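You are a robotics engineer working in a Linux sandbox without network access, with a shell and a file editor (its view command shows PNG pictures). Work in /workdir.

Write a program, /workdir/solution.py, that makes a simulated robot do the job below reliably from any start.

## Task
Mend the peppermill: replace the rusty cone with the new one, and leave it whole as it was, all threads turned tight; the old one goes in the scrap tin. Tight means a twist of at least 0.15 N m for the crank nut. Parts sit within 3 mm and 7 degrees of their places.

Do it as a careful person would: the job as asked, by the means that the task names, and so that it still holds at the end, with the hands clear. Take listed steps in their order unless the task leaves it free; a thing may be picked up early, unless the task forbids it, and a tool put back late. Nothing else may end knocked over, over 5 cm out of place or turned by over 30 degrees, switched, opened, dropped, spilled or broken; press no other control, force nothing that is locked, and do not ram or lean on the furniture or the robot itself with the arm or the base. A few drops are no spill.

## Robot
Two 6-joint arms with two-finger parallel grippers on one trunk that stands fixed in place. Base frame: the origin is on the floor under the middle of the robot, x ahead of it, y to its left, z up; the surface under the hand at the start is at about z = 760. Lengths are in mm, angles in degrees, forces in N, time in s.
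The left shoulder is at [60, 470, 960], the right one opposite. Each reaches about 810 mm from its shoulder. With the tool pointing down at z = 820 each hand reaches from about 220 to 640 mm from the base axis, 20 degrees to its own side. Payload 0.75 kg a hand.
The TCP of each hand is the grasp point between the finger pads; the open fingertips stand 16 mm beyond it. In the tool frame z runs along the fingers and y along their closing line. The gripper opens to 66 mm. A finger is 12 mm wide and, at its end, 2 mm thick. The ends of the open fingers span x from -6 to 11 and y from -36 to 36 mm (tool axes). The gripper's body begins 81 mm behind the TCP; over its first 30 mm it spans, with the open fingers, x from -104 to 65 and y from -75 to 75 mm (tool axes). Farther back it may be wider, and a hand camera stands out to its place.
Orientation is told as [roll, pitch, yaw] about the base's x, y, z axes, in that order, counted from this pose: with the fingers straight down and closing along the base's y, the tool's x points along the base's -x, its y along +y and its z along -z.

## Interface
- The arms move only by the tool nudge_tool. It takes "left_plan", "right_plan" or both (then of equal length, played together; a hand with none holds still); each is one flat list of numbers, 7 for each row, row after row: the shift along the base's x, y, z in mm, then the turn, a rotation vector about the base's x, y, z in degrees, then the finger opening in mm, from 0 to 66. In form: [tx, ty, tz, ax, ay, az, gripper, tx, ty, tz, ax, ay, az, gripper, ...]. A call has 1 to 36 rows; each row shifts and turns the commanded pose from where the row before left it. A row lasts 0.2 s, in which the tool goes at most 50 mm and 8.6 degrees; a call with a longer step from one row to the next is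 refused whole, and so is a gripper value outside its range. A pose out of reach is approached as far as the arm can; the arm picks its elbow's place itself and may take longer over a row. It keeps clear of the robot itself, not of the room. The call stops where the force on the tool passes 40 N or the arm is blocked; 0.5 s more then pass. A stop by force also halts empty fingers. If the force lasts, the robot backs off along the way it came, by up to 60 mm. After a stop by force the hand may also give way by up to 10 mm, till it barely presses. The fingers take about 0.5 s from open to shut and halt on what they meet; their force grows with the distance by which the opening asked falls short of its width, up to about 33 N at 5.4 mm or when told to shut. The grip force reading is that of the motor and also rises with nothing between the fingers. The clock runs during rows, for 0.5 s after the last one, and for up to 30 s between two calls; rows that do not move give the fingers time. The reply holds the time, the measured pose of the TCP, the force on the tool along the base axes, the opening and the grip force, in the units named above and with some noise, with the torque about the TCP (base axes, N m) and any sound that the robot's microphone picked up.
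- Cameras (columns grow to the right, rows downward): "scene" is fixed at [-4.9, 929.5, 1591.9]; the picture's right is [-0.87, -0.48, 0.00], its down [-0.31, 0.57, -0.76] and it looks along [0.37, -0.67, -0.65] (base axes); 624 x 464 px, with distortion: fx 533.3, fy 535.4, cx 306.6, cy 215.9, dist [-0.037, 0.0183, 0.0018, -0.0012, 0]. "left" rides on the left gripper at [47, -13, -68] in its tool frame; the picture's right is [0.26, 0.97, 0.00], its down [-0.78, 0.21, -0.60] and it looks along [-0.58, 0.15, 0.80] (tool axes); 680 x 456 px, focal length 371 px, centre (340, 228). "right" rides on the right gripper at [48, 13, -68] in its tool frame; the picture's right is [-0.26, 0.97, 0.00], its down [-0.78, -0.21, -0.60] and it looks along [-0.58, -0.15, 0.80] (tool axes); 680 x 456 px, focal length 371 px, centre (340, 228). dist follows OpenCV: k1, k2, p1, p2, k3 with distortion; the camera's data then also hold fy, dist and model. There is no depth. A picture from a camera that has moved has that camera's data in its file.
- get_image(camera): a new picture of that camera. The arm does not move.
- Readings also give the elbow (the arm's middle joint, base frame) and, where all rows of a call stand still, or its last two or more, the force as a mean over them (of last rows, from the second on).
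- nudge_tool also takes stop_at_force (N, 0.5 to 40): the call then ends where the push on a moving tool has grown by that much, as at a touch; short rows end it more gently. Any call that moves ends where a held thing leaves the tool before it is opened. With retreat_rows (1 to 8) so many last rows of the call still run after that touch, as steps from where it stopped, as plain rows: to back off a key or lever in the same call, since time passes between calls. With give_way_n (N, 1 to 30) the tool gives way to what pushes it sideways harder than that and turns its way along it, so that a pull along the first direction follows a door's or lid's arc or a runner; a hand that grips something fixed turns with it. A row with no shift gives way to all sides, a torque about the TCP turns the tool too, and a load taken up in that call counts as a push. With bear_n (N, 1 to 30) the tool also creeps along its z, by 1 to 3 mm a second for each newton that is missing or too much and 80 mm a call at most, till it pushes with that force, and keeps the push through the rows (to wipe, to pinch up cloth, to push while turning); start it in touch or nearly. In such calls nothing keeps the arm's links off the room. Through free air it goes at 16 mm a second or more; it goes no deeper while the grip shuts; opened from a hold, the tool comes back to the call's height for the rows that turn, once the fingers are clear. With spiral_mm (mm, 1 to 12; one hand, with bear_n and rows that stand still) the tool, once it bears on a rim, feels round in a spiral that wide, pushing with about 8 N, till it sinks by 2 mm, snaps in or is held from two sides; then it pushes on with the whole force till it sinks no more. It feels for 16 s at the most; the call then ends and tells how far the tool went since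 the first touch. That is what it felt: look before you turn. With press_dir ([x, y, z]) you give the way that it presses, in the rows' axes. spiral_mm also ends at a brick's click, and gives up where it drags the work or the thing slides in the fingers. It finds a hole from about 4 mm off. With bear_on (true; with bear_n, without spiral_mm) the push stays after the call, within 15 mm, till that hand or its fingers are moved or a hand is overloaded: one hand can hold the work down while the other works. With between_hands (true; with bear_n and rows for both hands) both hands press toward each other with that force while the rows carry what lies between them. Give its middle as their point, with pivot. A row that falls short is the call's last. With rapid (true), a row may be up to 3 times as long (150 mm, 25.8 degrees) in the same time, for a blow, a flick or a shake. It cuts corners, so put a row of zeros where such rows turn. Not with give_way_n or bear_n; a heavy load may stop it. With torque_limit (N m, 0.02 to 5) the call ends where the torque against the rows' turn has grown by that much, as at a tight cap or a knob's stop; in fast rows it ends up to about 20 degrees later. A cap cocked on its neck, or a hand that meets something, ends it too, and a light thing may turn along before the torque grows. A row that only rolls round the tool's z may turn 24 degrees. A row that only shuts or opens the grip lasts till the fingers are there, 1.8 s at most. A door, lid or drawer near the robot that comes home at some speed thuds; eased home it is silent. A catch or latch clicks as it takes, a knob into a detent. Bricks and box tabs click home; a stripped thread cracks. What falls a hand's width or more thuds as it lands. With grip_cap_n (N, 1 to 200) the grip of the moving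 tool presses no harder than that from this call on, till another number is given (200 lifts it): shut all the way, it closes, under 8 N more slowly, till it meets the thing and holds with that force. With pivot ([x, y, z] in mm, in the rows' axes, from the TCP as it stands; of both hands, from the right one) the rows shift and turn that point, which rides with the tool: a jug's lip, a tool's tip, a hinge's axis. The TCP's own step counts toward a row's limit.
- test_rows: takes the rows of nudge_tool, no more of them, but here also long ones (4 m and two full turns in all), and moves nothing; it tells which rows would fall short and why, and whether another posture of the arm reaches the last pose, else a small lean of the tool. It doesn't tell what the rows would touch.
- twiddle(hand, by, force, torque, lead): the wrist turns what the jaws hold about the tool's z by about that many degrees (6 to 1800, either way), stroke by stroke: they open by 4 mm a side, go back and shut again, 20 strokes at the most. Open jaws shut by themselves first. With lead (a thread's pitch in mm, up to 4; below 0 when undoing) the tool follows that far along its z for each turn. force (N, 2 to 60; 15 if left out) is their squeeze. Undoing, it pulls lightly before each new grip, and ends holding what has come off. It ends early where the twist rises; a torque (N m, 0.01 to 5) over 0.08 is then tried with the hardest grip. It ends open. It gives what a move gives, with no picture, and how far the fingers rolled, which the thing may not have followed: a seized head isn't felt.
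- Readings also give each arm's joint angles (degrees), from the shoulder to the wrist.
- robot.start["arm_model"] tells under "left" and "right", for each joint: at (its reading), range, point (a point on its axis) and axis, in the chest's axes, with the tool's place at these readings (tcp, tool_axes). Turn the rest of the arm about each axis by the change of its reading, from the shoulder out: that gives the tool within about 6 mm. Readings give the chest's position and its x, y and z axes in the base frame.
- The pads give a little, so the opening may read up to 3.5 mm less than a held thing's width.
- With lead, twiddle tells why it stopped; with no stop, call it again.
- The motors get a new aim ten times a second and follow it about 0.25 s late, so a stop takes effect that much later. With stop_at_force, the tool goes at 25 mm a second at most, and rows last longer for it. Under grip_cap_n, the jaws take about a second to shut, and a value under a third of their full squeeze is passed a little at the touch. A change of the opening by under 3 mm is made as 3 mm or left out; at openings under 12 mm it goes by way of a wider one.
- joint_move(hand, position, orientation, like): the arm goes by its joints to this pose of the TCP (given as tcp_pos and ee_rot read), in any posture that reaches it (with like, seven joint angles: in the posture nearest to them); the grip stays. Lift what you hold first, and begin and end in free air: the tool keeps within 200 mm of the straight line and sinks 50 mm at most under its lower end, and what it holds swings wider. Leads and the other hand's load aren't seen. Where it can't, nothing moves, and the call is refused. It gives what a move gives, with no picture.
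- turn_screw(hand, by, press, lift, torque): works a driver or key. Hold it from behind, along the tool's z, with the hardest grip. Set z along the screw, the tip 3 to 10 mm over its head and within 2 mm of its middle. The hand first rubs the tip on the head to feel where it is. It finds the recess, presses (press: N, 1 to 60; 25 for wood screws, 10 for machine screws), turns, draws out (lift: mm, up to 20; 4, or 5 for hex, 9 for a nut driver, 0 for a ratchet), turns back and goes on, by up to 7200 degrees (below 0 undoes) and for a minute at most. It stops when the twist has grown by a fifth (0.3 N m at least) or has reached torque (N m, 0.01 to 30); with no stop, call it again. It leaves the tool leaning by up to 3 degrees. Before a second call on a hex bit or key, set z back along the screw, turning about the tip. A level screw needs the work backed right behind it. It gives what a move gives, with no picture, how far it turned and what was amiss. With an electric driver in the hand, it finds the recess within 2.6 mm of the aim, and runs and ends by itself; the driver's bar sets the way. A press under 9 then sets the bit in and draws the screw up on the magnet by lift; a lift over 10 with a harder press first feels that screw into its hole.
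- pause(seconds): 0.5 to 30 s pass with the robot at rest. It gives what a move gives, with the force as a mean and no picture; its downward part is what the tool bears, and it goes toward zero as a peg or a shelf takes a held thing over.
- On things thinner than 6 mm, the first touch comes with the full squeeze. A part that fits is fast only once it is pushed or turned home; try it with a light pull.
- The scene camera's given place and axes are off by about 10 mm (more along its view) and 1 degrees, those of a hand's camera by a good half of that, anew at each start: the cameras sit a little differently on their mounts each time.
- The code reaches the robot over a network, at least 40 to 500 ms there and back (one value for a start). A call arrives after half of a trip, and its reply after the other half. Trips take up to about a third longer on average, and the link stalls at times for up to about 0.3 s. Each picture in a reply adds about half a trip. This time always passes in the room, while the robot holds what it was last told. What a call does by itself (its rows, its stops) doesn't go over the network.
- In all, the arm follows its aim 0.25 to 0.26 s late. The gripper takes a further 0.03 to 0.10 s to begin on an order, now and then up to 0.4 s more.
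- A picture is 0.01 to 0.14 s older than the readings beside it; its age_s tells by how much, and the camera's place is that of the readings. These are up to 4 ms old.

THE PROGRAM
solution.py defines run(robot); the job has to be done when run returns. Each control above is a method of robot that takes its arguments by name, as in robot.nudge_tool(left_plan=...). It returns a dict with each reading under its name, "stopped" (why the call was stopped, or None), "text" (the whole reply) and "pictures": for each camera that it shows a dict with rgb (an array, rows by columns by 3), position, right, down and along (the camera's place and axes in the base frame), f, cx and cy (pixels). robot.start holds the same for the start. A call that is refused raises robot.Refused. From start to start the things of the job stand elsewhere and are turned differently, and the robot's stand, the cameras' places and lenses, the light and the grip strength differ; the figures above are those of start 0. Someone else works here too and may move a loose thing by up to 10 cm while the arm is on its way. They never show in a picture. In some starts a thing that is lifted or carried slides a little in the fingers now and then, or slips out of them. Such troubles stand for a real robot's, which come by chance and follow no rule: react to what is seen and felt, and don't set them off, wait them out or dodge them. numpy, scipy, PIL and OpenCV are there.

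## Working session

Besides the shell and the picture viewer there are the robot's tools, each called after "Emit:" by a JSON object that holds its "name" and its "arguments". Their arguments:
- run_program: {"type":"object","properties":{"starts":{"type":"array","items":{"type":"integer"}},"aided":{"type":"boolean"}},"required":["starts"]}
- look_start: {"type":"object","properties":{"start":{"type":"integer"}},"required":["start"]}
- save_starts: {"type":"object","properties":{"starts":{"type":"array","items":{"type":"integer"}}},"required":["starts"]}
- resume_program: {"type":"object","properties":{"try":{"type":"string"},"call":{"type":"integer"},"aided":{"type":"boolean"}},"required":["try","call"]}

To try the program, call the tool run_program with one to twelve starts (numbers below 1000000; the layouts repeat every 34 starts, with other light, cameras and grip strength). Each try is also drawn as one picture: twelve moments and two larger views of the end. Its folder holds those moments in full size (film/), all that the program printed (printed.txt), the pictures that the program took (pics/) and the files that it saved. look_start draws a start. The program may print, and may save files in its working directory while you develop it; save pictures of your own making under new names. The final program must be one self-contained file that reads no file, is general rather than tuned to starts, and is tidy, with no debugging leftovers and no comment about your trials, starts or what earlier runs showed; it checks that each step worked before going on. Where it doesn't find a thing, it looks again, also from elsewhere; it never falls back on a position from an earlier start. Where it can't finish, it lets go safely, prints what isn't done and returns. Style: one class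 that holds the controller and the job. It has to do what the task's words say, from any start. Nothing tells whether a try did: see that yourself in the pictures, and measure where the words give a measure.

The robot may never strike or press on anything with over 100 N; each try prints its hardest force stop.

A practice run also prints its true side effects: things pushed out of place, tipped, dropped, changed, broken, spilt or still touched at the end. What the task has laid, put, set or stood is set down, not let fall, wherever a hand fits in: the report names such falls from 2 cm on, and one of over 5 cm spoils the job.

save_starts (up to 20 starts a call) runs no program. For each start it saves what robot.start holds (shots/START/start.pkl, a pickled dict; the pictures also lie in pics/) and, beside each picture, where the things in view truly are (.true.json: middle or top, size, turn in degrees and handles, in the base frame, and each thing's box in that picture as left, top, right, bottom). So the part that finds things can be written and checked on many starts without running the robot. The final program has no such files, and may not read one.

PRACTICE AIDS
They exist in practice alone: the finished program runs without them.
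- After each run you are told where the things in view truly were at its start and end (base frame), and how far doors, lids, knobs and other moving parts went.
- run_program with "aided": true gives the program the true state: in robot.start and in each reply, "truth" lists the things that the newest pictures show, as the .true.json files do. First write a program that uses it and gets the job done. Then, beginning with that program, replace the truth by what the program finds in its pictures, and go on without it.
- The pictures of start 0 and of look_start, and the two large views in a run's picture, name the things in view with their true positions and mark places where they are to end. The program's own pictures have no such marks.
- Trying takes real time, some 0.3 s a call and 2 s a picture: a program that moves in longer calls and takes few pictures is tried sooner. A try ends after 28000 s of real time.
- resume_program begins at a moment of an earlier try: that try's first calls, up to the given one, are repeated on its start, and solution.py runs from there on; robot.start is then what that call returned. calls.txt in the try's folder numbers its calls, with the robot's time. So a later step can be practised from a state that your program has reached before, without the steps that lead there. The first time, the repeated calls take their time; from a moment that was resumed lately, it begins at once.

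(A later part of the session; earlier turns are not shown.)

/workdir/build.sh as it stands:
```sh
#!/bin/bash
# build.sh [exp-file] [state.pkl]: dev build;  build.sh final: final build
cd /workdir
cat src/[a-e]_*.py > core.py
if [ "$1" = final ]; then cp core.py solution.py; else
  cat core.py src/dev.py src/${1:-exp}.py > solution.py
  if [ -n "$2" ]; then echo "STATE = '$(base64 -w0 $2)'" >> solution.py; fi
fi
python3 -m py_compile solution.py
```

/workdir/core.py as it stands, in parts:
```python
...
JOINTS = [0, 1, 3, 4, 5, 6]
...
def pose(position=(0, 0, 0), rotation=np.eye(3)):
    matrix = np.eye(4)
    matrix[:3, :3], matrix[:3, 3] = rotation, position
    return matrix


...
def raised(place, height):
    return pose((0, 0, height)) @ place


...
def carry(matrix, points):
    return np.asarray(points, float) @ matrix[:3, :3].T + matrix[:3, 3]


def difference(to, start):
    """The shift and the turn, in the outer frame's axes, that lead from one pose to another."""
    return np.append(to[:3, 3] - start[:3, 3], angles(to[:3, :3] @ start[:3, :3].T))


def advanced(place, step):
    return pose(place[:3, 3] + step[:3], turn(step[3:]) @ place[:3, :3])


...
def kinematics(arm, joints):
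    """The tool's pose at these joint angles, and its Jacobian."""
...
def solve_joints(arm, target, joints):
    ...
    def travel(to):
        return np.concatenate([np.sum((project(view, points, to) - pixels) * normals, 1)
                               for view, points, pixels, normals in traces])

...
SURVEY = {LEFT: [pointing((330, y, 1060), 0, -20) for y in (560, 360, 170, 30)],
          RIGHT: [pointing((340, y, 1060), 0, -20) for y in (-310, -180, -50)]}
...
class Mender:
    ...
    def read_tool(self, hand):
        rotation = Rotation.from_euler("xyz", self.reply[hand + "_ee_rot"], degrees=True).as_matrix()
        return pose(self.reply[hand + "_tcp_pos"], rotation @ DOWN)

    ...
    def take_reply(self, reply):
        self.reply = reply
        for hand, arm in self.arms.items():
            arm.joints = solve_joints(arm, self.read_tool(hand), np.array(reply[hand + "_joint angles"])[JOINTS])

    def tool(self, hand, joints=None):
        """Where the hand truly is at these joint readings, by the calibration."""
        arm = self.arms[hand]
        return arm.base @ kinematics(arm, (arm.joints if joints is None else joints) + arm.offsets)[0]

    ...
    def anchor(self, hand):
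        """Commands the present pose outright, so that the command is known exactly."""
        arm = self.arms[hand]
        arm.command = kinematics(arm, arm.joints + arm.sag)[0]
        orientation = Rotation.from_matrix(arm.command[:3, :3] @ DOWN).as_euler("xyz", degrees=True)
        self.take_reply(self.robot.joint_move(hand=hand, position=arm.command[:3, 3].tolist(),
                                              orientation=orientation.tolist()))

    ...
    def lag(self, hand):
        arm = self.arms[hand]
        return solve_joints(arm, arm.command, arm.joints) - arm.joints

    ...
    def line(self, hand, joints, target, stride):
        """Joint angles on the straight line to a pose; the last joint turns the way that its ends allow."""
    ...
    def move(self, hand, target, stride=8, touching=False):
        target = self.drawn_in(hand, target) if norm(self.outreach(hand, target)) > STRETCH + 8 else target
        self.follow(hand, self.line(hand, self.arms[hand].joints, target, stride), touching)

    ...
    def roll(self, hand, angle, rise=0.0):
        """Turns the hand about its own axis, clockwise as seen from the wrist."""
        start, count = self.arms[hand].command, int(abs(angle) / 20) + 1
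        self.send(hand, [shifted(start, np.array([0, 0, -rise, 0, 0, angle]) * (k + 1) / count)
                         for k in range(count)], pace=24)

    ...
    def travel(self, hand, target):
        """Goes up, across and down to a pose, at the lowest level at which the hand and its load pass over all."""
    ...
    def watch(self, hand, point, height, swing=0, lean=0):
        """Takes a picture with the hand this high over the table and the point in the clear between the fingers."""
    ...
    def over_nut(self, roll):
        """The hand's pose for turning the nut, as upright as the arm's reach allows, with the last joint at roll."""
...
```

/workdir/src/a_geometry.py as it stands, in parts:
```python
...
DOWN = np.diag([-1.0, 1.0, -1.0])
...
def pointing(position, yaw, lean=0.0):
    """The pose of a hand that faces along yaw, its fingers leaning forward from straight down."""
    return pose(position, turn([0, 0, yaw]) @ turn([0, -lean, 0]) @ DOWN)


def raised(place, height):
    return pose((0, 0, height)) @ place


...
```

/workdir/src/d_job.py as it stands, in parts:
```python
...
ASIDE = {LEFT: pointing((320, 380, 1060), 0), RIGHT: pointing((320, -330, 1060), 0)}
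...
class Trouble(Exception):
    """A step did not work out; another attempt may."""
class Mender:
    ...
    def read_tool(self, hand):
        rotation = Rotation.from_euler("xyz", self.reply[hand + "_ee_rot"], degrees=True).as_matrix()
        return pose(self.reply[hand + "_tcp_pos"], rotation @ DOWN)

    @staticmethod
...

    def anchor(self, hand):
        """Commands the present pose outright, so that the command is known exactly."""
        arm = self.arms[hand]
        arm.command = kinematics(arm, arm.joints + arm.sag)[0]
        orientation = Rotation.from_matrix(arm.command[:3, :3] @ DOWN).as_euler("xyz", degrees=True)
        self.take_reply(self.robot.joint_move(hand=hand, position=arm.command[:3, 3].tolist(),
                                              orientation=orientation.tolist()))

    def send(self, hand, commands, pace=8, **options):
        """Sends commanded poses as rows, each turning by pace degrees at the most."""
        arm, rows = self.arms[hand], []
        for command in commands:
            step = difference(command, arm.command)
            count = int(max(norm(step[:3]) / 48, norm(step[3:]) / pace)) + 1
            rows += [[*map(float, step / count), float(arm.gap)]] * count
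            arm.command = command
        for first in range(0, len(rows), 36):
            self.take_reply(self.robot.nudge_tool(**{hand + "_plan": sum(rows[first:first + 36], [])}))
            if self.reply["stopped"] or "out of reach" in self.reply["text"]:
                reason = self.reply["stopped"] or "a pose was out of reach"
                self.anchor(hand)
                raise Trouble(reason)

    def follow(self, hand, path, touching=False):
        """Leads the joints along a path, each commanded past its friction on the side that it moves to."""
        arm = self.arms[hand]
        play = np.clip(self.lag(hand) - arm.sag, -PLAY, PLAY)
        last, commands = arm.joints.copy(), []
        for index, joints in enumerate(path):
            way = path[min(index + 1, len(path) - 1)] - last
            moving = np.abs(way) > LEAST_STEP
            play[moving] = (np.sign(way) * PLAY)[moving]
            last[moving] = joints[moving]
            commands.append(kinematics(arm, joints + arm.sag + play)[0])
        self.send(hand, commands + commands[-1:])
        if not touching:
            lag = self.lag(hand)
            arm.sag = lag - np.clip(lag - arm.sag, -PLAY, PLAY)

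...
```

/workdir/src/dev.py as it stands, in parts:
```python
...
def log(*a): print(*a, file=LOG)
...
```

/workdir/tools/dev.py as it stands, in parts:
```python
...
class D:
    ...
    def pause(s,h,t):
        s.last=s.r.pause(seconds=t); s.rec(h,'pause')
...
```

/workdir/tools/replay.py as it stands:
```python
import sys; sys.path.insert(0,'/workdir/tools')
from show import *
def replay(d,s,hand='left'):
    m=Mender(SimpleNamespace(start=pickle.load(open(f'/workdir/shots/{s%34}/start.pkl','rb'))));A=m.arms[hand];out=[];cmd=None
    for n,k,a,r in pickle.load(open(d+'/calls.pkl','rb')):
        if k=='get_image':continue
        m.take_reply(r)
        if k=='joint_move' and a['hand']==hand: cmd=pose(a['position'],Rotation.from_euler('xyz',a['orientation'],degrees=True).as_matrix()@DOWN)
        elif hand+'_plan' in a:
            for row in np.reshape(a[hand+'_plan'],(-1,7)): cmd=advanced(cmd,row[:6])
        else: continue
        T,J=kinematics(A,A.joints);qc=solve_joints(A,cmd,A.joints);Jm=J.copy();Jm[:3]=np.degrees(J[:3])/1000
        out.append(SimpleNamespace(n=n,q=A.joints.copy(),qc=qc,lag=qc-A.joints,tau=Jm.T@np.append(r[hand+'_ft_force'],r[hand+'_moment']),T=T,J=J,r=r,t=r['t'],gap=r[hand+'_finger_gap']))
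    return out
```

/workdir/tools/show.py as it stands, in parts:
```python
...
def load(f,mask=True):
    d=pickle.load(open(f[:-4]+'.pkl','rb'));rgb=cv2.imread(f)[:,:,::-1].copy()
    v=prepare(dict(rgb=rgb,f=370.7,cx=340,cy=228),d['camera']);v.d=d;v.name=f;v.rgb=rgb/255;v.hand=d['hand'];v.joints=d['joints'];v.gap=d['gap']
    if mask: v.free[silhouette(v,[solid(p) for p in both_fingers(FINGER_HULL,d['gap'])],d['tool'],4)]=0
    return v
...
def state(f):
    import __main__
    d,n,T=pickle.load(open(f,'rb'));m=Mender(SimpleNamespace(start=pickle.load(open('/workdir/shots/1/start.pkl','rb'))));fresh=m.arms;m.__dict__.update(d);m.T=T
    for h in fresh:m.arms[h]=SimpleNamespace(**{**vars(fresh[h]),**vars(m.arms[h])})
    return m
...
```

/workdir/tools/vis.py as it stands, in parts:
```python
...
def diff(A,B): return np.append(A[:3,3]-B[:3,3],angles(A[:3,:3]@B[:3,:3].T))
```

```bash
cd /workdir; cat > /tmp/a.py <<'EOF'
import sys; sys.path.insert(0,'/workdir/tools')
from replay import *
st=pickle.load(open('shots/11/start.pkl','rb'));print(st['arm_model']['left'])
m=state('runs/017_start11/state_83.pkl');A=m.arms['left']
for n,k,a,r in pickle.load(open('runs/018_start11/calls.pkl','rb'))[::1]:
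    m.take_reply(r);q=np.array(r['left_joint angles'])[JOINTS]
    if n%2:print(n,k[:5],q,A.joints-q,difference(m.read_tool('left'),kinematics(A,q)[0]))
EOF
python3 /tmp/a.py
```

```text
{'at': [33.24, -0.53, 0.01, 89.28, 0.06, 92.38, 33.11], 'range': [[-175.0, 175.0], [-104.0, 70.0], [0.0, 0.0], [2.0, 178.0], [-175.0, 175.0], [-105.0, 126.0], [-175.0, 175.0]], 'point': [[60.0, 470.0, -48.1], [60.0, 470.0, 0.0], [60.0, 470.0, 0.0], [107.5, 438.9, 300.5], [274.7, 329.3, 304.9], [358.3, 274.5, 307.1], [356.6, 275.5, 202.4]], 'axis': [[0.0, 0.0, -1.0], [0.5482, 0.8364, 0.0], [0.0, 0.0, 0.0], [0.5482, 0.8364, 0.0], [-0.8362, 0.548, -0.0219], [0.5482, 0.8364, -0.001], [0.017, -0.0099, 0.9998]], 'slides': [False, False, False, False, False, False, False], 'tcp': [355.0, 276.4, 107.4], 'tool_axes': [[-0.9999, 0.0015, 0.0162], [0.0017, 1.0, 0.0099], [-0.0162, 0.0099, -0.9998]]}
85 nudge [42.4 33.1 53.4  8.  99.7  1.3] [ 0.05 -0.08  0.07  0.01 -0.03 -0.04] [-0.47 -0.21  0.33 -0.04 -0.02 -0.09]
87 pause [42.5 33.2 53.6  8.1 99.8  1.3] [-0.01  0.01  0.03  0.02  0.01  0.03] [-0.06  0.12 -0.23  0.03  0.05  0.04]
89 pause [42.5 33.3 53.6  8.1 99.8  1.3] [ 0.03  0.06 -0.15  0.03  0.15  0.09] [-0.21 -0.23  0.33  0.03  0.05  0.04]
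91 nudge [40.7 32.9 51.9  6.6 98.4 -0.1] [-0.02 -0.05  0.05  0.02  0.01  0.  ] [-0.11  0.21  0.17 -0.    0.02  0.02]
93 pause [40.7 32.8 51.6  6.3 98.4 -0.1] [ 0.02  0.06 -0.11 -0.08  0.06 -0.01] [ 0.2  -0.03  0.01  0.06 -0.05 -0.03]
95 pause [40.7 32.7 51.4  6.2 98.4 -0.1] [-0.   -0.01 -0.03  0.03  0.05 -0.04] [-0.1   0.03  0.26 -0.02  0.02 -0.04]
97 nudge [40.7 32.5 51.9  6.8 98.3  0. ] [ 0.04 -0.07  0.04  0.03 -0.08  0.07] [-0.25 -0.37  0.42 -0.09 -0.05  0.04]
99 pause [40.8 32.5 51.9  6.9 98.3  0. ] [-0.01 -0.02  0.04 -0.07 -0.01  0.02] [ 0.17  0.32 -0.02  0.06 -0.04  0.05]
101 pause [40.8 32.4 52.   6.9 98.3  0.1] [ 0.07 -0.03  0.14 -0.07 -0.02  0.01] [-0.53 -0.03 -0.49  0.11  0.03 -0.05]
103 nudge [41.  32.4 52.5  6.9 98.3  0.2] [-0.02 -0.09  0.06  0.03  0.02 -0.06] [-0.21  0.26  0.52 -0.04  0.01 -0.05]
105 pause [41.  32.3 52.6  6.9 98.3  0.2] [ 0.02 -0.07  0.17  0.03 -0.11 -0.04] [-0.32 -0.09 -0.24 -0.04  0.01 -0.05]
107 pause [41.1 32.3 52.7  6.9 98.3  0.2] [-0.01 -0.05  0.07  0.03 -0.05  0.04] [-0.09  0.04  0.06 -0.04  0.01  0.05]
109 nudge [41.  32.3 51.8  6.5 98.3 -0.1] [-0.03 -0.05  0.11  0.03 -0.06  0.06] [-0.01  0.24 -0.12 -0.01  0.03  0.09]
111 pause [40.9 32.2 51.7  6.5 98.2 -0.1] [ 0.03  0.01  0.11 -0.07 -0.01 -0.  ] [-0.22  0.16 -0.68  0.12  0.04 -0.02]
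113 pause [40.8 32.2 51.6  6.5 98.2 -0.2] [ 0.08 -0.08  0.03 -0.07 -0.04  0.04] [-0.34 -0.28  0.51 -0.   -0.11 -0.02]
115 nudge [40.8 32.1 51.5  6.3 98.4 44.1] [-0.02 -0.09  0.11 -0.04 -0.14 -0.01] [ 0.25  0.16  0.18 -0.05 -0.11  0.03]
117 pause [40.7 32.  51.3  6.3 98.3 44.5] [ 0.03 -0.05  0.22 -0.02 -0.07 -0.05] [-0.47  0.16 -0.7   0.08  0.06 -0.07]
119 pause [40.7 32.  51.5  6.3 98.  89. ] [-0.   -0.04  0.08  0.06  0.01 -0.02] [-0.34  0.06 -0.05 -0.01  0.08 -0.02]
121 nudge [ 40.7  31.9  51.3   6.5  98.4 133.9] [-0.02  0.03 -0.04 -0.02  0.03  0.03] [ 0.2   0.12 -0.06  0.02  0.    0.05]
123 pause [ 40.6  31.9  51.2   6.5  98.4 134.2] [ 0.05  0.03  0.05 -0.01  0.01  0.01] [-0.41 -0.23 -0.47  0.06  0.06 -0.05]
125 pause [40.6 31.9 51.2  6.4 98.6 90.2] [ 0.05 -0.01  0.08  0.   -0.06  0.07] [-0.32 -0.32 -0.35  0.01  0.02  0.03]
127 nudge [40.6 32.  51.7  6.3 98.   0.4] [ 0.03 -0.1   0.11 -0.05 -0.06 -0.05] [-0.25  0.07  0.27  0.01 -0.07 -0.07]
129 pause [40.7 31.9 51.6  6.2 98.   0.2] [-0.05 -0.02  0.1   0.05 -0.01  0.07] [-0.02  0.37 -0.28  0.01  0.08  0.12]
131 pause [ 40.7  31.9  51.9   6.3  97.8 -89.9] [-0.02 -0.13  0.17 -0.01 -0.12  0.02] [-0.03  0.27  0.23 -0.04 -0.06  0.05]
133 nudge [  40.6   31.8   51.8    6.5   97.8 -135. ] [ 0.06 -0.04  0.17  0.01 -0.09 -0.01] [-0.54 -0.25 -0.53  0.02  0.03 -0.06]
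135 pause [  40.6   31.8   51.8    6.4   97.9 -135.2] [ 0.05 -0.06  0.08  0.03 -0.    0.09] [-0.61 -0.24  0.1  -0.    0.04  0.03]
```

```bash
cd /workdir; cat > src/exp_id.py <<'EOF'
def exp(m, L):
    np.set_printoptions(precision=2)
    A = m.arms[L]
    m.travel(L, raised(m.over_nut(0), 70))
    base = A.joints + A.sag
    def raw(): return solve_joints(A, A.command, A.joints) - np.array(m.reply['left_joint angles'])[JOINTS]
    def rolls(tag):
        log(tag, A.joints)
        for r in (90, 45, -45, -90, -90, -45, 45, 90):
            m.roll(L, r); m.take_reply(m.robot.pause(seconds=3)); log('   %.0f' % A.joints[5], raw())
    rolls('as is')
    m.anchor(L); log(raw()); rolls('anchored')
    m.anchor(L); log(raw()); rolls('anchored again')
    m.move(L, pose((-60, 60, 0)) @ m.tool(L)); rolls('drawn in')
EOF
./build.sh exp_id runs/017_start11/state_83.pkl
```

```text
(no output)
```

Emit:
{"name": "resume_program", "arguments": {"try": "017_start11", "call": 83, "aided": true}}

```text
start 11: the program ran to its end; ended at 396 s after 68 calls; force stops 0; side effects: none; picture: runs/019_start11/film.png
truly, at the start (base frame, mm): peppermill middle [424.0, 123.0, 851.0], turned -70.0 degrees; new cone middle [466.0, 423.0, 784.0], turned -118.0 degrees; brass hopper middle [430.0, 126.0, 868.0], turned -70.0 degrees; hopper lid middle [430.0, 126.0, 906.0], turned -70.0 degrees; mill crank middle [442.0, 94.0, 938.0], turned -70.0 degrees; crank nut middle [430.0, 126.0, 940.0], turned -70.0 degrees; scrap top [484.0, -143.0, 764.0], turned -109.0 degrees; spares board middle [490.0, 364.0, 771.0], turned -67.0 degrees; scrap tin middle [484.0, -143.0, 772.0], turned -109.0 degrees
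truly, at the end (base frame, mm): peppermill middle [424.0, 123.0, 851.0], turned -70.0 degrees; new cone middle [451.0, 498.0, 779.0], turned -61.0 degrees; brass hopper middle [430.0, 126.0, 868.0], turned -70.0 degrees; hopper lid middle [430.0, 126.0, 906.0], turned -70.0 degrees; mill crank middle [442.0, 94.0, 938.0], turned -70.0 degrees; crank nut middle [430.0, 126.0, 940.0], turned -70.0 degrees; scrap top [484.0, -143.0, 764.0], turned -109.0 degrees; spares board middle [490.0, 364.0, 771.0], turned -67.0 degrees; scrap tin middle [484.0, -143.0, 772.0], turned -109.0 degrees; peppermill leaflet middle [767.0, 141.0, 893.0], turned -92.0 degrees
```

```bash
cd /workdir; d=$(ls -d runs/* | tail -1); echo $d; cat $d/log.txt
```

```text
runs/019_start11
as is [40.37 31.73 51.6   6.44 98.2  -0.26]
   -90 [ 0.2   0.05 -1.72  0.2   0.48 -0.64]
   -135 [ 0.09 -0.08 -1.66  0.11  0.62 -0.34]
   -91 [ 0.1  -0.05 -2.02 -0.    0.98  0.26]
   -1 [ 0.08 -0.02 -1.66  0.24  0.55 -0.05]
   89 [-0.04 -0.17 -1.27  0.09 -0.04  0.14]
   134 [-0.03 -0.3  -1.12 -0.02  0.01  0.34]
   90 [-0.04 -0.37 -1.27 -0.01  0.26 -0.36]
   0 [-0.02 -0.32 -1.46  0.14  0.45 -0.65]
[-0.02 -0.84 -0.31  0.13 -0.53 -0.25]
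anchored [40.58 32.82 49.57  6.36 99.2   0.05]
   -90 [ 0.   -0.97 -0.26 -0.02 -0.2  -0.24]
   -135 [ 0.   -1.01 -0.3  -0.   -0.25 -0.25]
   -90 [ 0.   -0.97 -0.46  0.08  0.1   0.26]
   -1 [-0.02 -0.94 -0.71  0.13  0.17  0.55]
   89 [-0.03 -1.   -0.41  0.08  0.08  0.34]
   134 [-0.02 -1.03 -0.77 -0.04  0.33  0.54]
   90 [-0.03 -1.   -0.51  0.08 -0.22 -0.66]
   0 [-0.02 -0.94 -0.51  0.03 -0.03 -0.05]
[-0.04 -0.53 -0.72  0.04 -0.22 -0.13]
anchored again [40.55 33.04 49.12  6.36 99.06 -0.1 ]
   -90 [-0.02 -0.76 -0.67  0.09  0.21 -0.32]
   -135 [-0.02 -0.8  -0.51  0.   -0.05 -0.22]
   -91 [-0.02 -1.06  0.03  0.09 -0.49  0.38]
   -1 [ 0.06 -1.03 -0.42  0.04 -0.02  0.47]
   89 [ 0.05 -1.09 -0.32  0.08 -0.01  0.26]
   134 [ 0.06 -1.12 -0.47  0.07 -0.07  0.46]
   90 [ 0.05 -1.09 -0.42 -0.02 -0.11 -0.14]
   0 [ 0.06 -1.03 -0.42  0.14 -0.12 -0.33]
drawn in [39.77 14.28 79.24  6.39 87.63 -1.05]
   -91 [-0.28 -1.52 -0.49 -0.01  0.11 -0.44]
   -136 [-0.18 -1.44 -0.46 -0.    0.07 -0.44]
   -92 [-0.18 -1.32 -0.49  0.19  0.01  0.46]
   -1 [-0.2  -1.2  -0.52  0.23  0.07  0.13]
   88 [-0.22 -1.23 -0.46  0.08 -0.1   0.32]
   133 [-0.11 -1.15 -0.44 -0.03  0.06  0.43]
   89 [-0.12 -1.13 -0.36 -0.12 -0.1  -0.48]
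   -1 [-0.1  -1.1  -0.52  0.13  0.17 -0.67]
```

```bash
cd /workdir; head -c 700 runs/019_start11/calls.txt; cat > src/exp_id.py <<'EOF'
def exp(m, L):
    np.set_printoptions(precision=2)
    A = m.arms[L]
    m.travel(L, pose((-30, 30, 70)) @ m.over_nut(0))
    def raw(): return solve_joints(A, A.command, A.joints) - np.array(m.reply['left_joint angles'])[JOINTS]
    def show(tag): m.take_reply(m.robot.pause(seconds=20)); log(tag, raw(), difference(A.command, m.read_tool(L)))
    m.anchor(L); m.anchor(L); show('anchored')
    for size in (0.04, 0.004):
        for k in range(8 if size < .01 else 2):
            m.take_reply(m.robot.nudge_tool(left_plan=[0, 0, size, 0, 0, size, 66] * 36)); A.command = advanced(A.command, np.array([0, 0, size, 0, 0, size]) * 36)
        show('small %g' % size)
    m.anchor(L); show('anchored')
    home = m.tool(L)
    for k in range(3):
        for t in SURVEY[L]: m.travel(L, t)
        m.travel(L, home); show('survey')
    m.anchor(L); show('anchored')
    for k in range(3):
        for h, s, l in ((245, -50, 0), (245, 45, 0), (215, 0, 22), (235, 0, -8)): m.watch(L, carry(m.mill, (0, 0, 95)), h, s, l)
        m.travel(L, home); show('watch')
    m.anchor(L); show('anchored')
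EOF
./build.sh exp_id runs/017_start11/state_83.pkl
```

```text
1 1.0 s joint_move
2 2.1 s joint_move
3 5.4 s nudge_tool
4 9.8 s nudge_tool
5 10.2 s get_image
6 14.1 s nudge_tool
7 14.5 s get_image
8 17.6 s nudge_tool
9 18.1 s get_image
10 20.6 s nudge_tool
11 21.0 s get_image
12 28.1 s nudge_tool
13 28.5 s get_image
14 34.6 s nudge_tool
15 35.0 s get_image
16 40.8 s nudge_tool
17 41.2 s get_image
18 46.1 s nudge_tool
19 46.5 s get_image
20 50.4 s nudge_tool
21 50.9 s get_image
22 60.1 s nudge_tool
23 62.2 s nudge_tool
24 62.6 s get_image
25 65.4 s nudge_tool
26 65.9 s get_image
27 68.4 s nudge_tool
28 68.8 s get_image
29 73.4 s nudge_tool
30 73.9 s get_image
31 79.9 s nudge_tool
32 80.3 s get_image
33 89.2 s nudge_tool
34 89.7 s get_image
35 94.8 s nudg
```

Emit:
{"name": "resume_program", "arguments": {"try": "017_start11", "call": 83, "aided": true}}

```text
start 11: the program ran to its end; ended at 658 s after 70 calls; force stops 0; side effects: none; picture: runs/020_start11/film.png
truly, at the start (base frame, mm): peppermill middle [424.0, 123.0, 851.0], turned -70.0 degrees; new cone middle [466.0, 423.0, 784.0], turned -118.0 degrees; brass hopper middle [430.0, 126.0, 868.0], turned -70.0 degrees; hopper lid middle [430.0, 126.0, 906.0], turned -70.0 degrees; mill crank middle [442.0, 94.0, 938.0], turned -70.0 degrees; crank nut middle [430.0, 126.0, 940.0], turned -70.0 degrees; scrap top [484.0, -143.0, 764.0], turned -109.0 degrees; spares board middle [490.0, 364.0, 771.0], turned -67.0 degrees; scrap tin middle [484.0, -143.0, 772.0], turned -109.0 degrees
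truly, at the end (base frame, mm): peppermill middle [424.0, 123.0, 851.0], turned -70.0 degrees; brass hopper middle [430.0, 126.0, 868.0], turned -70.0 degrees; hopper lid middle [430.0, 126.0, 906.0], turned -70.0 degrees; mill crank middle [442.0, 94.0, 938.0], turned -70.0 degrees; crank nut middle [430.0, 126.0, 940.0], turned -70.0 degrees; scrap top [484.0, -143.0, 764.0], turned -109.0 degrees; spares board middle [490.0, 364.0, 771.0], turned -67.0 degrees; scrap tin middle [484.0, -143.0, 772.0], turned -109.0 degrees; peppermill leaflet middle [767.0, 141.0, 893.0], turned -92.0 degrees
```

```bash
cd /workdir; d=$(ls -d runs/* | tail -1); echo $d; cat $d/log.txt
```

```text
runs/020_start11
anchored [ 0.05 -0.56 -0.64  0.2  -0.08 -0.25] [ 0.76 -1.67  8.41 -1.03 -0.88 -0.28]
small 0.04 [-0.05 -1.09 -0.64  0.11  0.12  0.26] [ 0.36 -0.47 11.89 -1.03 -1.14  0.2 ]
small 0.004 [-0.05 -1.28 -0.62  0.    0.16  1.22] [ 0.46 -0.37 13.65 -1.08 -1.23  1.25]
anchored [ 0.04 -0.64 -0.6   0.07 -0.11 -0.14] [ 1.06 -1.07  8.34 -0.95 -0.94 -0.08]
survey [-0.19 -1.38 -0.4   0.19 -0.07  0.  ] [ 0.74  0.4  13.54 -1.32 -1.37  0.17]
survey [-0.17 -1.24 -0.73 -0.07  0.25 -0.03] [ 1.47  0.89 13.85 -1.01 -1.38  0.12]
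survey [-0.11 -1.46 -0.81  0.    0.22  0.02] [ 0.54  0.24 15.94 -1.26 -1.59  0.06]
anchored [ 0.   -1.01 -0.81  0.07  0.24  0.2 ] [ 0.52 -0.54 12.48 -1.09 -1.1   0.12]
watch [-0.05 -1.57 -0.12  0.1  -0.21  0.2 ] [-0.31  0.45 13.87 -1.37 -1.4   0.25]
watch [-0.01 -1.62 -0.1   0.22 -0.31  0.38] [-0.32  0.04 13.63 -1.38 -1.4   0.49]
watch [-0.14 -1.98  0.37  0.17 -0.56  0.43] [-0.64  1.19 14.37 -1.43 -1.53  0.59]
anchored [ 0.01 -1.51 -0.12  0.09 -0.28  0.21] [-0.59  0.06 12.85 -1.29 -1.33  0.23]
```

```bash
cd /workdir
python3 - <<'EOF'
import re
p='src/d_job.py';s=open(p).read()
old=s[s.index("    def anchor(self, hand):"):s.index("    def follow(self, hand")]
new='''    def anchor(self, hand):
        """Commands the present pose outright, so that the command is known exactly."""
        arm = self.arms[hand]
        here = kinematics(arm, arm.joints + arm.sag)[0]
        position = here[:3, 3].round(1).tolist()
        orientation = Rotation.from_matrix(here[:3, :3] @ DOWN).as_euler("xyz", degrees=True).round(1).tolist()
        self.take_reply(self.robot.joint_move(hand=hand, position=position, orientation=orientation))
        arm.command = told_pose(position, orientation)

    def send(self, hand, commands, pace=8, **options):
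        """Sends commanded poses as rows, each turning by pace degrees at the most; the robot takes two decimals."""
        arm, rows = self.arms[hand], []
        for command in commands:
            step = difference(command, arm.command)
            for left in range(int(max(norm(step[:3]) / 48, norm(step[3:]) / pace)) + 1, 0, -1):
                row = (difference(command, arm.command) / left).round(2)
                rows.append(row.tolist() + [float(arm.gap)])
                arm.command = advanced(arm.command, row)
        for first in range(0, len(rows), 36):
            self.take_reply(self.robot.nudge_tool(**{hand + "_plan": sum(rows[first:first + 36], [])}, **options))
            if self.reply["stopped"] or "out of reach" in self.reply["text"]:
                reason = self.reply["stopped"] or "a pose was out of reach"
                self.anchor(hand)
                raise Trouble(reason)

'''
s=s.replace(old,new)
s=s.replace('''        rotation = Rotation.from_euler("xyz", self.reply[hand + "_ee_rot"], degrees=True).as_matrix()
        return pose(self.reply[hand + "_tcp_pos"], rotation @ DOWN)
''','''        return told_pose(self.reply[hand + "_tcp_pos"], self.reply[hand + "_ee_rot"])
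''')
open(p,'w').write(s)
p='src/a_geometry.py';s=open(p).read()
s=s.replace('''def raised(place''','''def told_pose(position, orientation):
    """The pose that the robot tells as a position with roll, pitch and yaw."""
    return pose(position, Rotation.from_euler("xyz", orientation, degrees=True).as_matrix() @ DOWN)


def raised(place''')
open(p,'w').write(s)
EOF
cat > src/exp_id.py <<'EOF'
def exp(m, L):
    A = m.arms[L]; rnd = np.random.default_rng(1)
    m.anchor(L); m.anchor('right'); m.travel('right', ASIDE['right'])
    for t in (pointing((400, 400, 1040), 0), pointing((440, 130, 1000), -40), pointing((380, 250, 900), -30), pointing((480, 480, 860), 0, 10), pointing((300, 500, 900), 30, 0)):
        m.travel(L, t); base = A.joints + A.sag
        for k in range(16):
            size = (2, 1, 1, .6)[k % 4]
            m.send(L, [kinematics(A, base + rnd.uniform(-1, 1, 6) * size * np.array([.6, 1, 1, .5, .5, 1]))[0]] * 2)
EOF
./build.sh exp_id
```

```text
(no output)
```

Emit:
{"name": "run_program", "arguments": {"starts": [11,3,5], "aided": true}}

```text
start 11: the program ran to its end; ended at 127 s after 88 calls; force stops 0; side effects: none; picture: runs/021_start11/film.png
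truly, at the start (base frame, mm): peppermill middle [424.0, 123.0, 851.0], turned -70.0 degrees; new cone middle [466.0, 423.0, 784.0], turned -118.0 degrees; brass hopper middle [430.0, 126.0, 868.0], turned -70.0 degrees; hopper lid middle [430.0, 126.0, 906.0], turned -70.0 degrees; mill crank middle [442.0, 94.0, 938.0], turned -70.0 degrees; crank nut middle [430.0, 126.0, 940.0], turned -70.0 degrees; scrap top [484.0, -143.0, 764.0], turned -109.0 degrees; spares board middle [490.0, 364.0, 771.0], turned -67.0 degrees; scrap tin middle [484.0, -143.0, 772.0], turned -109.0 degrees
truly, at the end (base frame, mm): peppermill middle [424.0, 123.0, 851.0], turned -70.0 degrees; new cone middle [466.0, 423.0, 784.0], turned -118.0 degrees; brass hopper middle [430.0, 126.0, 868.0], turned -70.0 degrees; hopper lid middle [430.0, 126.0, 906.0], turned -70.0 degrees; mill crank middle [442.0, 94.0, 938.0], turned -70.0 degrees; crank nut middle [430.0, 126.0, 940.0], turned -70.0 degrees; spares board middle [490.0, 364.0, 771.0], turned -67.0 degrees; scrap tin middle [484.0, -143.0, 772.0], turned -109.0 degrees

start 3: the program ran to its end; ended at 101 s after 88 calls; force stops 0; side effects: none; picture: runs/021_start3/film.png
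truly, at the start (base frame, mm): peppermill middle [359.0, 61.0, 851.0], turned -65.0 degrees; new cone middle [350.0, 351.0, 789.0], turned -43.0 degrees; brass hopper middle [365.0, 64.0, 868.0], turned -65.0 degrees; hopper lid middle [365.0, 64.0, 906.0], turned -65.0 degrees; mill crank middle [379.0, 34.0, 938.0], turned -65.0 degrees; crank nut middle [365.0, 64.0, 940.0], turned -65.0 degrees; scrap top [416.0, -183.0, 764.0], turned -79.0 degrees; scrap tin middle [416.0, -183.0, 772.0], turned -79.0 degrees; spares board middle [400.0, 316.0, 771.0], turned -84.0 degrees
truly, at the end (base frame, mm): peppermill middle [359.0, 61.0, 851.0], turned -65.0 degrees; new cone middle [350.0, 351.0, 789.0], turned -43.0 degrees; brass hopper middle [365.0, 64.0, 868.0], turned -65.0 degrees; hopper lid middle [365.0, 64.0, 906.0], turned -65.0 degrees; mill crank middle [379.0, 34.0, 938.0], turned -65.0 degrees; crank nut middle [365.0, 64.0, 940.0], turned -65.0 degrees; scrap top [416.0, -183.0, 764.0], turned -79.0 degrees; spares board middle [400.0, 316.0, 771.0], turned -84.0 degrees; scrap tin middle [416.0, -183.0, 772.0], turned -79.0 degrees
truly, parts that move: nutcracker lever turns from 0 (shut) to 100 (open) degrees: 100 at the start, 100 to 100 on the way, 100 at the end

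start 5: the program ran to its end; ended at 96 s after 88 calls; force stops 0; side effects: none; picture: runs/021_start5/film.png
truly, at the start (base frame, mm): peppermill middle [389.0, 73.0, 851.0], turned -91.0 degrees; new cone middle [366.0, 365.0, 774.0], turned -82.0 degrees; brass hopper middle [395.0, 73.0, 868.0], turned -91.0 degrees; hopper lid middle [395.0, 73.0, 906.0], turned -91.0 degrees; mill crank middle [395.0, 39.0, 938.0], turned -91.0 degrees; crank nut middle [395.0, 73.0, 940.0], turned -91.0 degrees; scrap top [465.0, -162.0, 764.0], turned -102.0 degrees; scrap tin middle [465.0, -162.0, 772.0], turned -102.0 degrees; spares board middle [458.0, 363.0, 771.0], turned -80.0 degrees
truly, at the end (base frame, mm): peppermill middle [389.0, 73.0, 851.0], turned -91.0 degrees; new cone middle [366.0, 365.0, 774.0], turned -82.0 degrees; brass hopper middle [395.0, 73.0, 868.0], turned -91.0 degrees; hopper lid middle [395.0, 73.0, 906.0], turned -91.0 degrees; mill crank middle [395.0, 39.0, 938.0], turned -91.0 degrees; crank nut middle [395.0, 73.0, 940.0], turned -91.0 degrees; scrap top [465.0, -162.0, 764.0], turned -102.0 degrees; spares board middle [458.0, 363.0, 771.0], turned -80.0 degrees; scrap tin middle [465.0, -162.0, 772.0], turned -102.0 degrees
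truly, parts that move: nutcracker lever turns from 0 (shut) to 100 (open) degrees: 100 at the start, 100 to 100 on the way, 100 at the end
```

```bash
cd /workdir; cat > /tmp/a.py <<'EOF'
import sys; sys.path.insert(0,'/workdir/tools')
from replay import *
import matplotlib; matplotlib.use('Agg'); import matplotlib.pyplot as plt
ds=sorted(glob.glob('runs/021_*'))
fig,ax=plt.subplots(6,3,figsize=(15,12))
for c,d in enumerate(ds):
    R=replay(d,int(d.split('start')[1]));q=np.array([np.array(r.r['left_joint angles'])[JOINTS]*.5+r.q*.5 for r in R]);qc=np.array([r.qc for r in R]);dq=np.diff(q,axis=0);lag=(qc-q)[1:]
    grp=np.cumsum(np.abs(dq).max(1)>6)
    for j in range(6): ax[j,c].scatter(dq[:,j].clip(-2,2),lag[:,j],c=grp,cmap='tab10',s=10);ax[j,c].grid()
    ax[0,c].set_title(d)
plt.tight_layout();plt.savefig('v/a.png',dpi=70)
EOF
rm -f v/a.png; python3 /tmp/a.py
```

```text
Traceback (most recent call last):
  File "/tmp/a.py", line 3, in <module>
    import matplotlib; matplotlib.use('Agg'); import matplotlib.pyplot as plt
    ^^^^^^^^^^^^^^^^^
ModuleNotFoundError: No module named 'matplotlib'
```

View /workdir/v/a.png

```text
The path /workdir/v/a.png does not exist. Please provide a valid path.
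```

```bash
cd /workdir; cat > tools/plot.py <<'EOF'
import cv2,numpy as np
COL=[(200,80,0),(0,120,255),(0,160,0),(0,0,220),(180,0,180),(60,80,140),(200,200,0),(90,90,90)]
def scatter(x,y,c=None,title='',w=380,h=170,xl=None,yl=None):
    im=np.full((h,w,3),255,np.uint8);x=np.asarray(x,float);y=np.asarray(y,float);c=np.zeros(len(x),int) if c is None else c
    xl=xl or (x.min()-1e-6,x.max()+1e-6);yl=yl or (y.min()-.05,y.max()+.05)
    P=lambda a,b:(int(35+(a-xl[0])/(xl[1]-xl[0])*(w-42)),int(h-14-(b-yl[0])/(yl[1]-yl[0])*(h-20)))
    for ax,l in enumerate((xl,yl)):
        st=min((s*10.**e for e in range(-2,4) for s in (1,2,5)),key=lambda s:abs(np.log((l[1]-l[0])/s/5)))
        for v in np.arange(np.ceil(l[0]/st)*st,l[1],st):
            a,b=(P(v,yl[0]),P(v,yl[1])) if ax==0 else (P(xl[0],v),P(xl[1],v));cv2.line(im,a,b,(215,215,215))
            cv2.putText(im,'%g'%round(v,3),(a[0]-8,h-2) if ax==0 else (1,a[1]+4),0,.35,(0,0,0))
    for a,b,k in zip(x,y,c):cv2.circle(im,P(a,b),2,COL[int(k)%8],-1)
    cv2.putText(im,title,(40,12),0,.4,(0,0,0));return im
def grid(rows,out='/workdir/v/a.png'):cv2.imwrite(out,np.vstack([np.hstack(r) for r in rows]))
EOF
cat > /tmp/a.py <<'EOF'
import sys; sys.path.insert(0,'/workdir/tools')
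from replay import *
from plot import *
ds=sorted(glob.glob('runs/021_*'));cols=[]
for c,d in enumerate(ds):
    R=replay(d,int(d.split('start')[1]));q=np.array([np.array(r.r['left_joint angles'])[JOINTS]*.5+r.q*.5 for r in R]);qc=np.array([r.qc for r in R]);dq=np.diff(q,axis=0);lag=(qc-q)[1:]
    grp=np.cumsum(np.abs(dq).max(1)>6)
    cols.append([scatter(dq[:,j].clip(-2,2),lag[:,j],grp,f'{d[5:]} j{j}') for j in range(6)])
grid(list(zip(*cols)))
EOF
rm -f v/a.png; python3 /tmp/a.py
```

```text
(no output)
```

View /workdir/v/a.png

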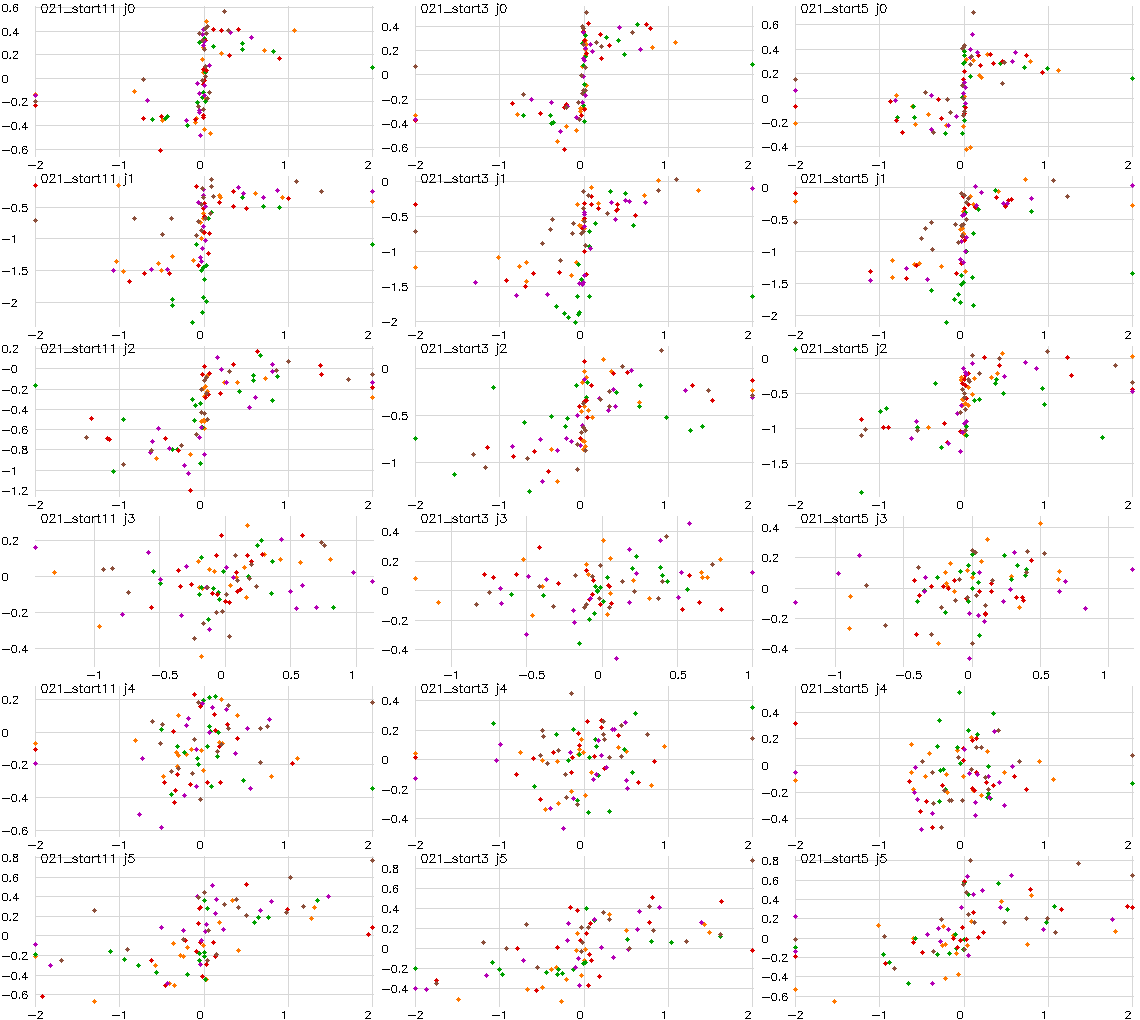

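```bash
cd /workdir; cat > /tmp/a.py <<'EOF'
import sys; sys.path.insert(0,'/workdir/tools')
from replay import *
from plot import *
ds=sorted(glob.glob('runs/021_*'));cols=[]
for c,d in enumerate(ds):
    R=replay(d,int(d.split('start')[1]));q=np.array([np.array(r.r['left_joint angles'])[JOINTS]*.5+r.q*.5 for r in R]);qc=np.array([r.qc for r in R]);dq=np.diff(q,axis=0);lag=(qc-q)[1:]
    grp=np.cumsum(np.abs(dq).max(1)>6);dc=np.diff(qc,axis=0);ok=np.abs(dq).max(1)<6
    qq=q[1:].copy()
    for g in set(grp): qq[grp==g]-=np.median(qq[grp==g],axis=0)
    cols.append([scatter(np.arange(len(lag)),lag[:,j],grp,f'{d[5:]} j{j} time') for j in (3,4)]+[scatter(qq[ok,j],lag[ok,j],grp[ok],f'j{j} vs q') for j in (3,4)]+[scatter(dc[ok,j],lag[ok,j],grp[ok],f'j{j} vs dc') for j in (3,4)])
    for j in (3,4,5):
        X=np.c_[dc,np.sign(dq)*(np.abs(dq)>.1),np.roll(lag[:,j],1),np.eye(grp.max()+1)[grp]][ok];y=lag[ok,j];b=np.linalg.lstsq(X,y,rcond=None)[0];print(j,b[:13],y.std().round(2),(y-X@b).std().round(2))
grid(list(zip(*cols)))
EOF
rm -f v/a.png; python3 /tmp/a.py
```

```text
3 [-0.05  0.    0.01  0.11 -0.02 -0.09  0.05 -0.03 -0.02  0.01  0.02  0.09  0.24] 0.14 0.11
4 [-0.02  0.06 -0.   -0.06  0.48  0.    0.01 -0.03  0.04  0.05 -0.15  0.02  0.49] 0.19 0.12
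5 [-0.03  0.02  0.02  0.08  0.13  0.29 -0.03 -0.05 -0.02 -0.01 -0.05 -0.03  0.14] 0.3 0.15
3 [-0.01  0.01  0.01  0.28 -0.03 -0.03  0.03 -0.01 -0.03 -0.09  0.03  0.07  0.07] 0.15 0.11
4 [ 0.02  0.04 -0.01  0.02  0.37  0.03 -0.03 -0.05  0.05 -0.01 -0.12 -0.02  0.33] 0.18 0.14
5 [-0.03 -0.01 -0.05 -0.13  0.03  0.21 -0.02 -0.02  0.08  0.13 -0.02 -0.01  0.09] 0.26 0.12
3 [-0.08  0.02  0.01  0.31  0.05 -0.01  0.06 -0.01 -0.04 -0.09 -0.04  0.01  0.26] 0.17 0.12
4 [ 0.02  0.08 -0.01 -0.    0.56  0.02 -0.01 -0.04  0.05 -0.03 -0.17  0.02  0.63] 0.2 0.11
5 [-0.   -0.    0.    0.02  0.11  0.25 -0.05  0.01 -0.02  0.02 -0.01 -0.02  0.21] 0.3 0.19
```

View /workdir/v/a.png

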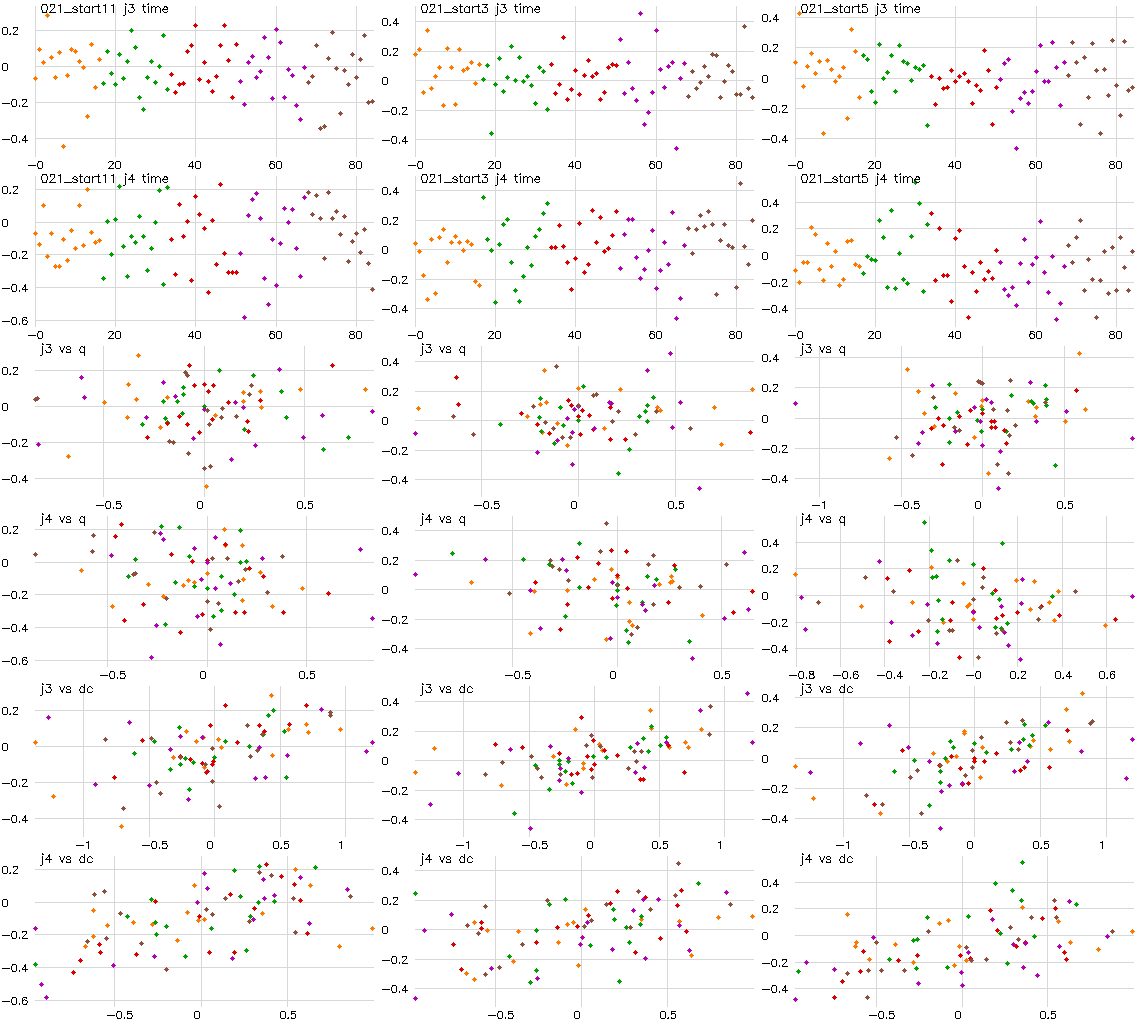

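```bash
cd /workdir; cat > /tmp/a.py <<'EOF'
import sys; sys.path.insert(0,'/workdir/tools')
from replay import *
ds=sorted(glob.glob('runs/021_*'))
for c,d in enumerate(ds):
    R=replay(d,int(d.split('start')[1]));q=np.array([np.array(r.r['left_joint angles'])[JOINTS]*.5+r.q*.5 for r in R]);qc=np.array([r.qc for r in R]);dq=np.diff(q,axis=0);lag=(qc-q)[1:]
    # lever: how far the hand's middle drops for a degree of each joint
    lev=np.array([r.J[2]+np.cross(np.radians(r.J[3:].T),-r.T[:3,2]*130)[:,2] for r in R])[1:]
    for j in range(6):
        ok=(np.abs(dq[:,j])>.15)&(np.abs(dq).max(1)<6);s=np.sign(dq[:,j]);l=lev[:,j]
        X=np.c_[np.ones(len(s)),l,s,s*np.abs(l)][ok];y=lag[ok,j];b=np.linalg.lstsq(X,y,rcond=1e-3)[0];print(d[5:],j,np.round(b,3).tolist(),ok.sum(),(y-X@b).std().round(2),'lever',l.min().round(1),l.max().round(1))
EOF
python3 /tmp/a.py
```

```text
021_start11 0 [0.005, 0.0, 0.315, 0.0] 26 0.13 lever 0.0 0.0
021_start11 1 [0.119, 0.156, -0.105, 0.102] 35 0.09 lever -9.0 -4.0
021_start11 2 [-0.341, 0.02, 0.548, -0.04] 47 0.15 lever -5.2 -4.2
021_start11 3 [0.0, -1.102, 0.094, -4.535] 50 0.14 lever -0.0 0.0
021_start11 4 [-0.121, 0.192, 0.038, 0.265] 54 0.16 lever -0.2 0.1
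021_start11 5 [0.006, 0.0, 0.257, 0.0] 49 0.19 lever -0.0 0.0
021_start3 0 [-0.022, 0.0, 0.312, 0.0] 33 0.1 lever 0.0 0.0
021_start3 1 [0.041, 0.134, -0.079, 0.095] 39 0.15 lever -9.0 -4.0
021_start3 2 [-0.696, -0.029, 1.151, -0.179] 48 0.22 lever -5.2 -4.3
021_start3 3 [0.057, -3.463, 0.049, 1.974] 49 0.14 lever -0.0 0.0
021_start3 4 [0.007, 0.157, 0.047, 0.136] 56 0.17 lever -0.2 0.1
021_start3 5 [0.002, 0.0, 0.182, 0.0] 55 0.21 lever -0.0 0.0
021_start5 0 [0.075, 0.0, 0.205, 0.0] 42 0.09 lever 0.0 0.0
021_start5 1 [0.202, 0.143, -0.004, 0.089] 33 0.13 lever -9.0 -4.0
021_start5 2 [0.229, 0.181, 1.627, -0.261] 39 0.26 lever -5.2 -4.2
021_start5 3 [0.006, 8.092, 0.102, -11.379] 48 0.14 lever -0.0 0.0
021_start5 4 [-0.091, 0.494, 0.054, 0.016] 58 0.18 lever -0.2 0.1
021_start5 5 [0.079, 0.0, 0.203, 0.0] 51 0.2 lever -0.0 0.0
```

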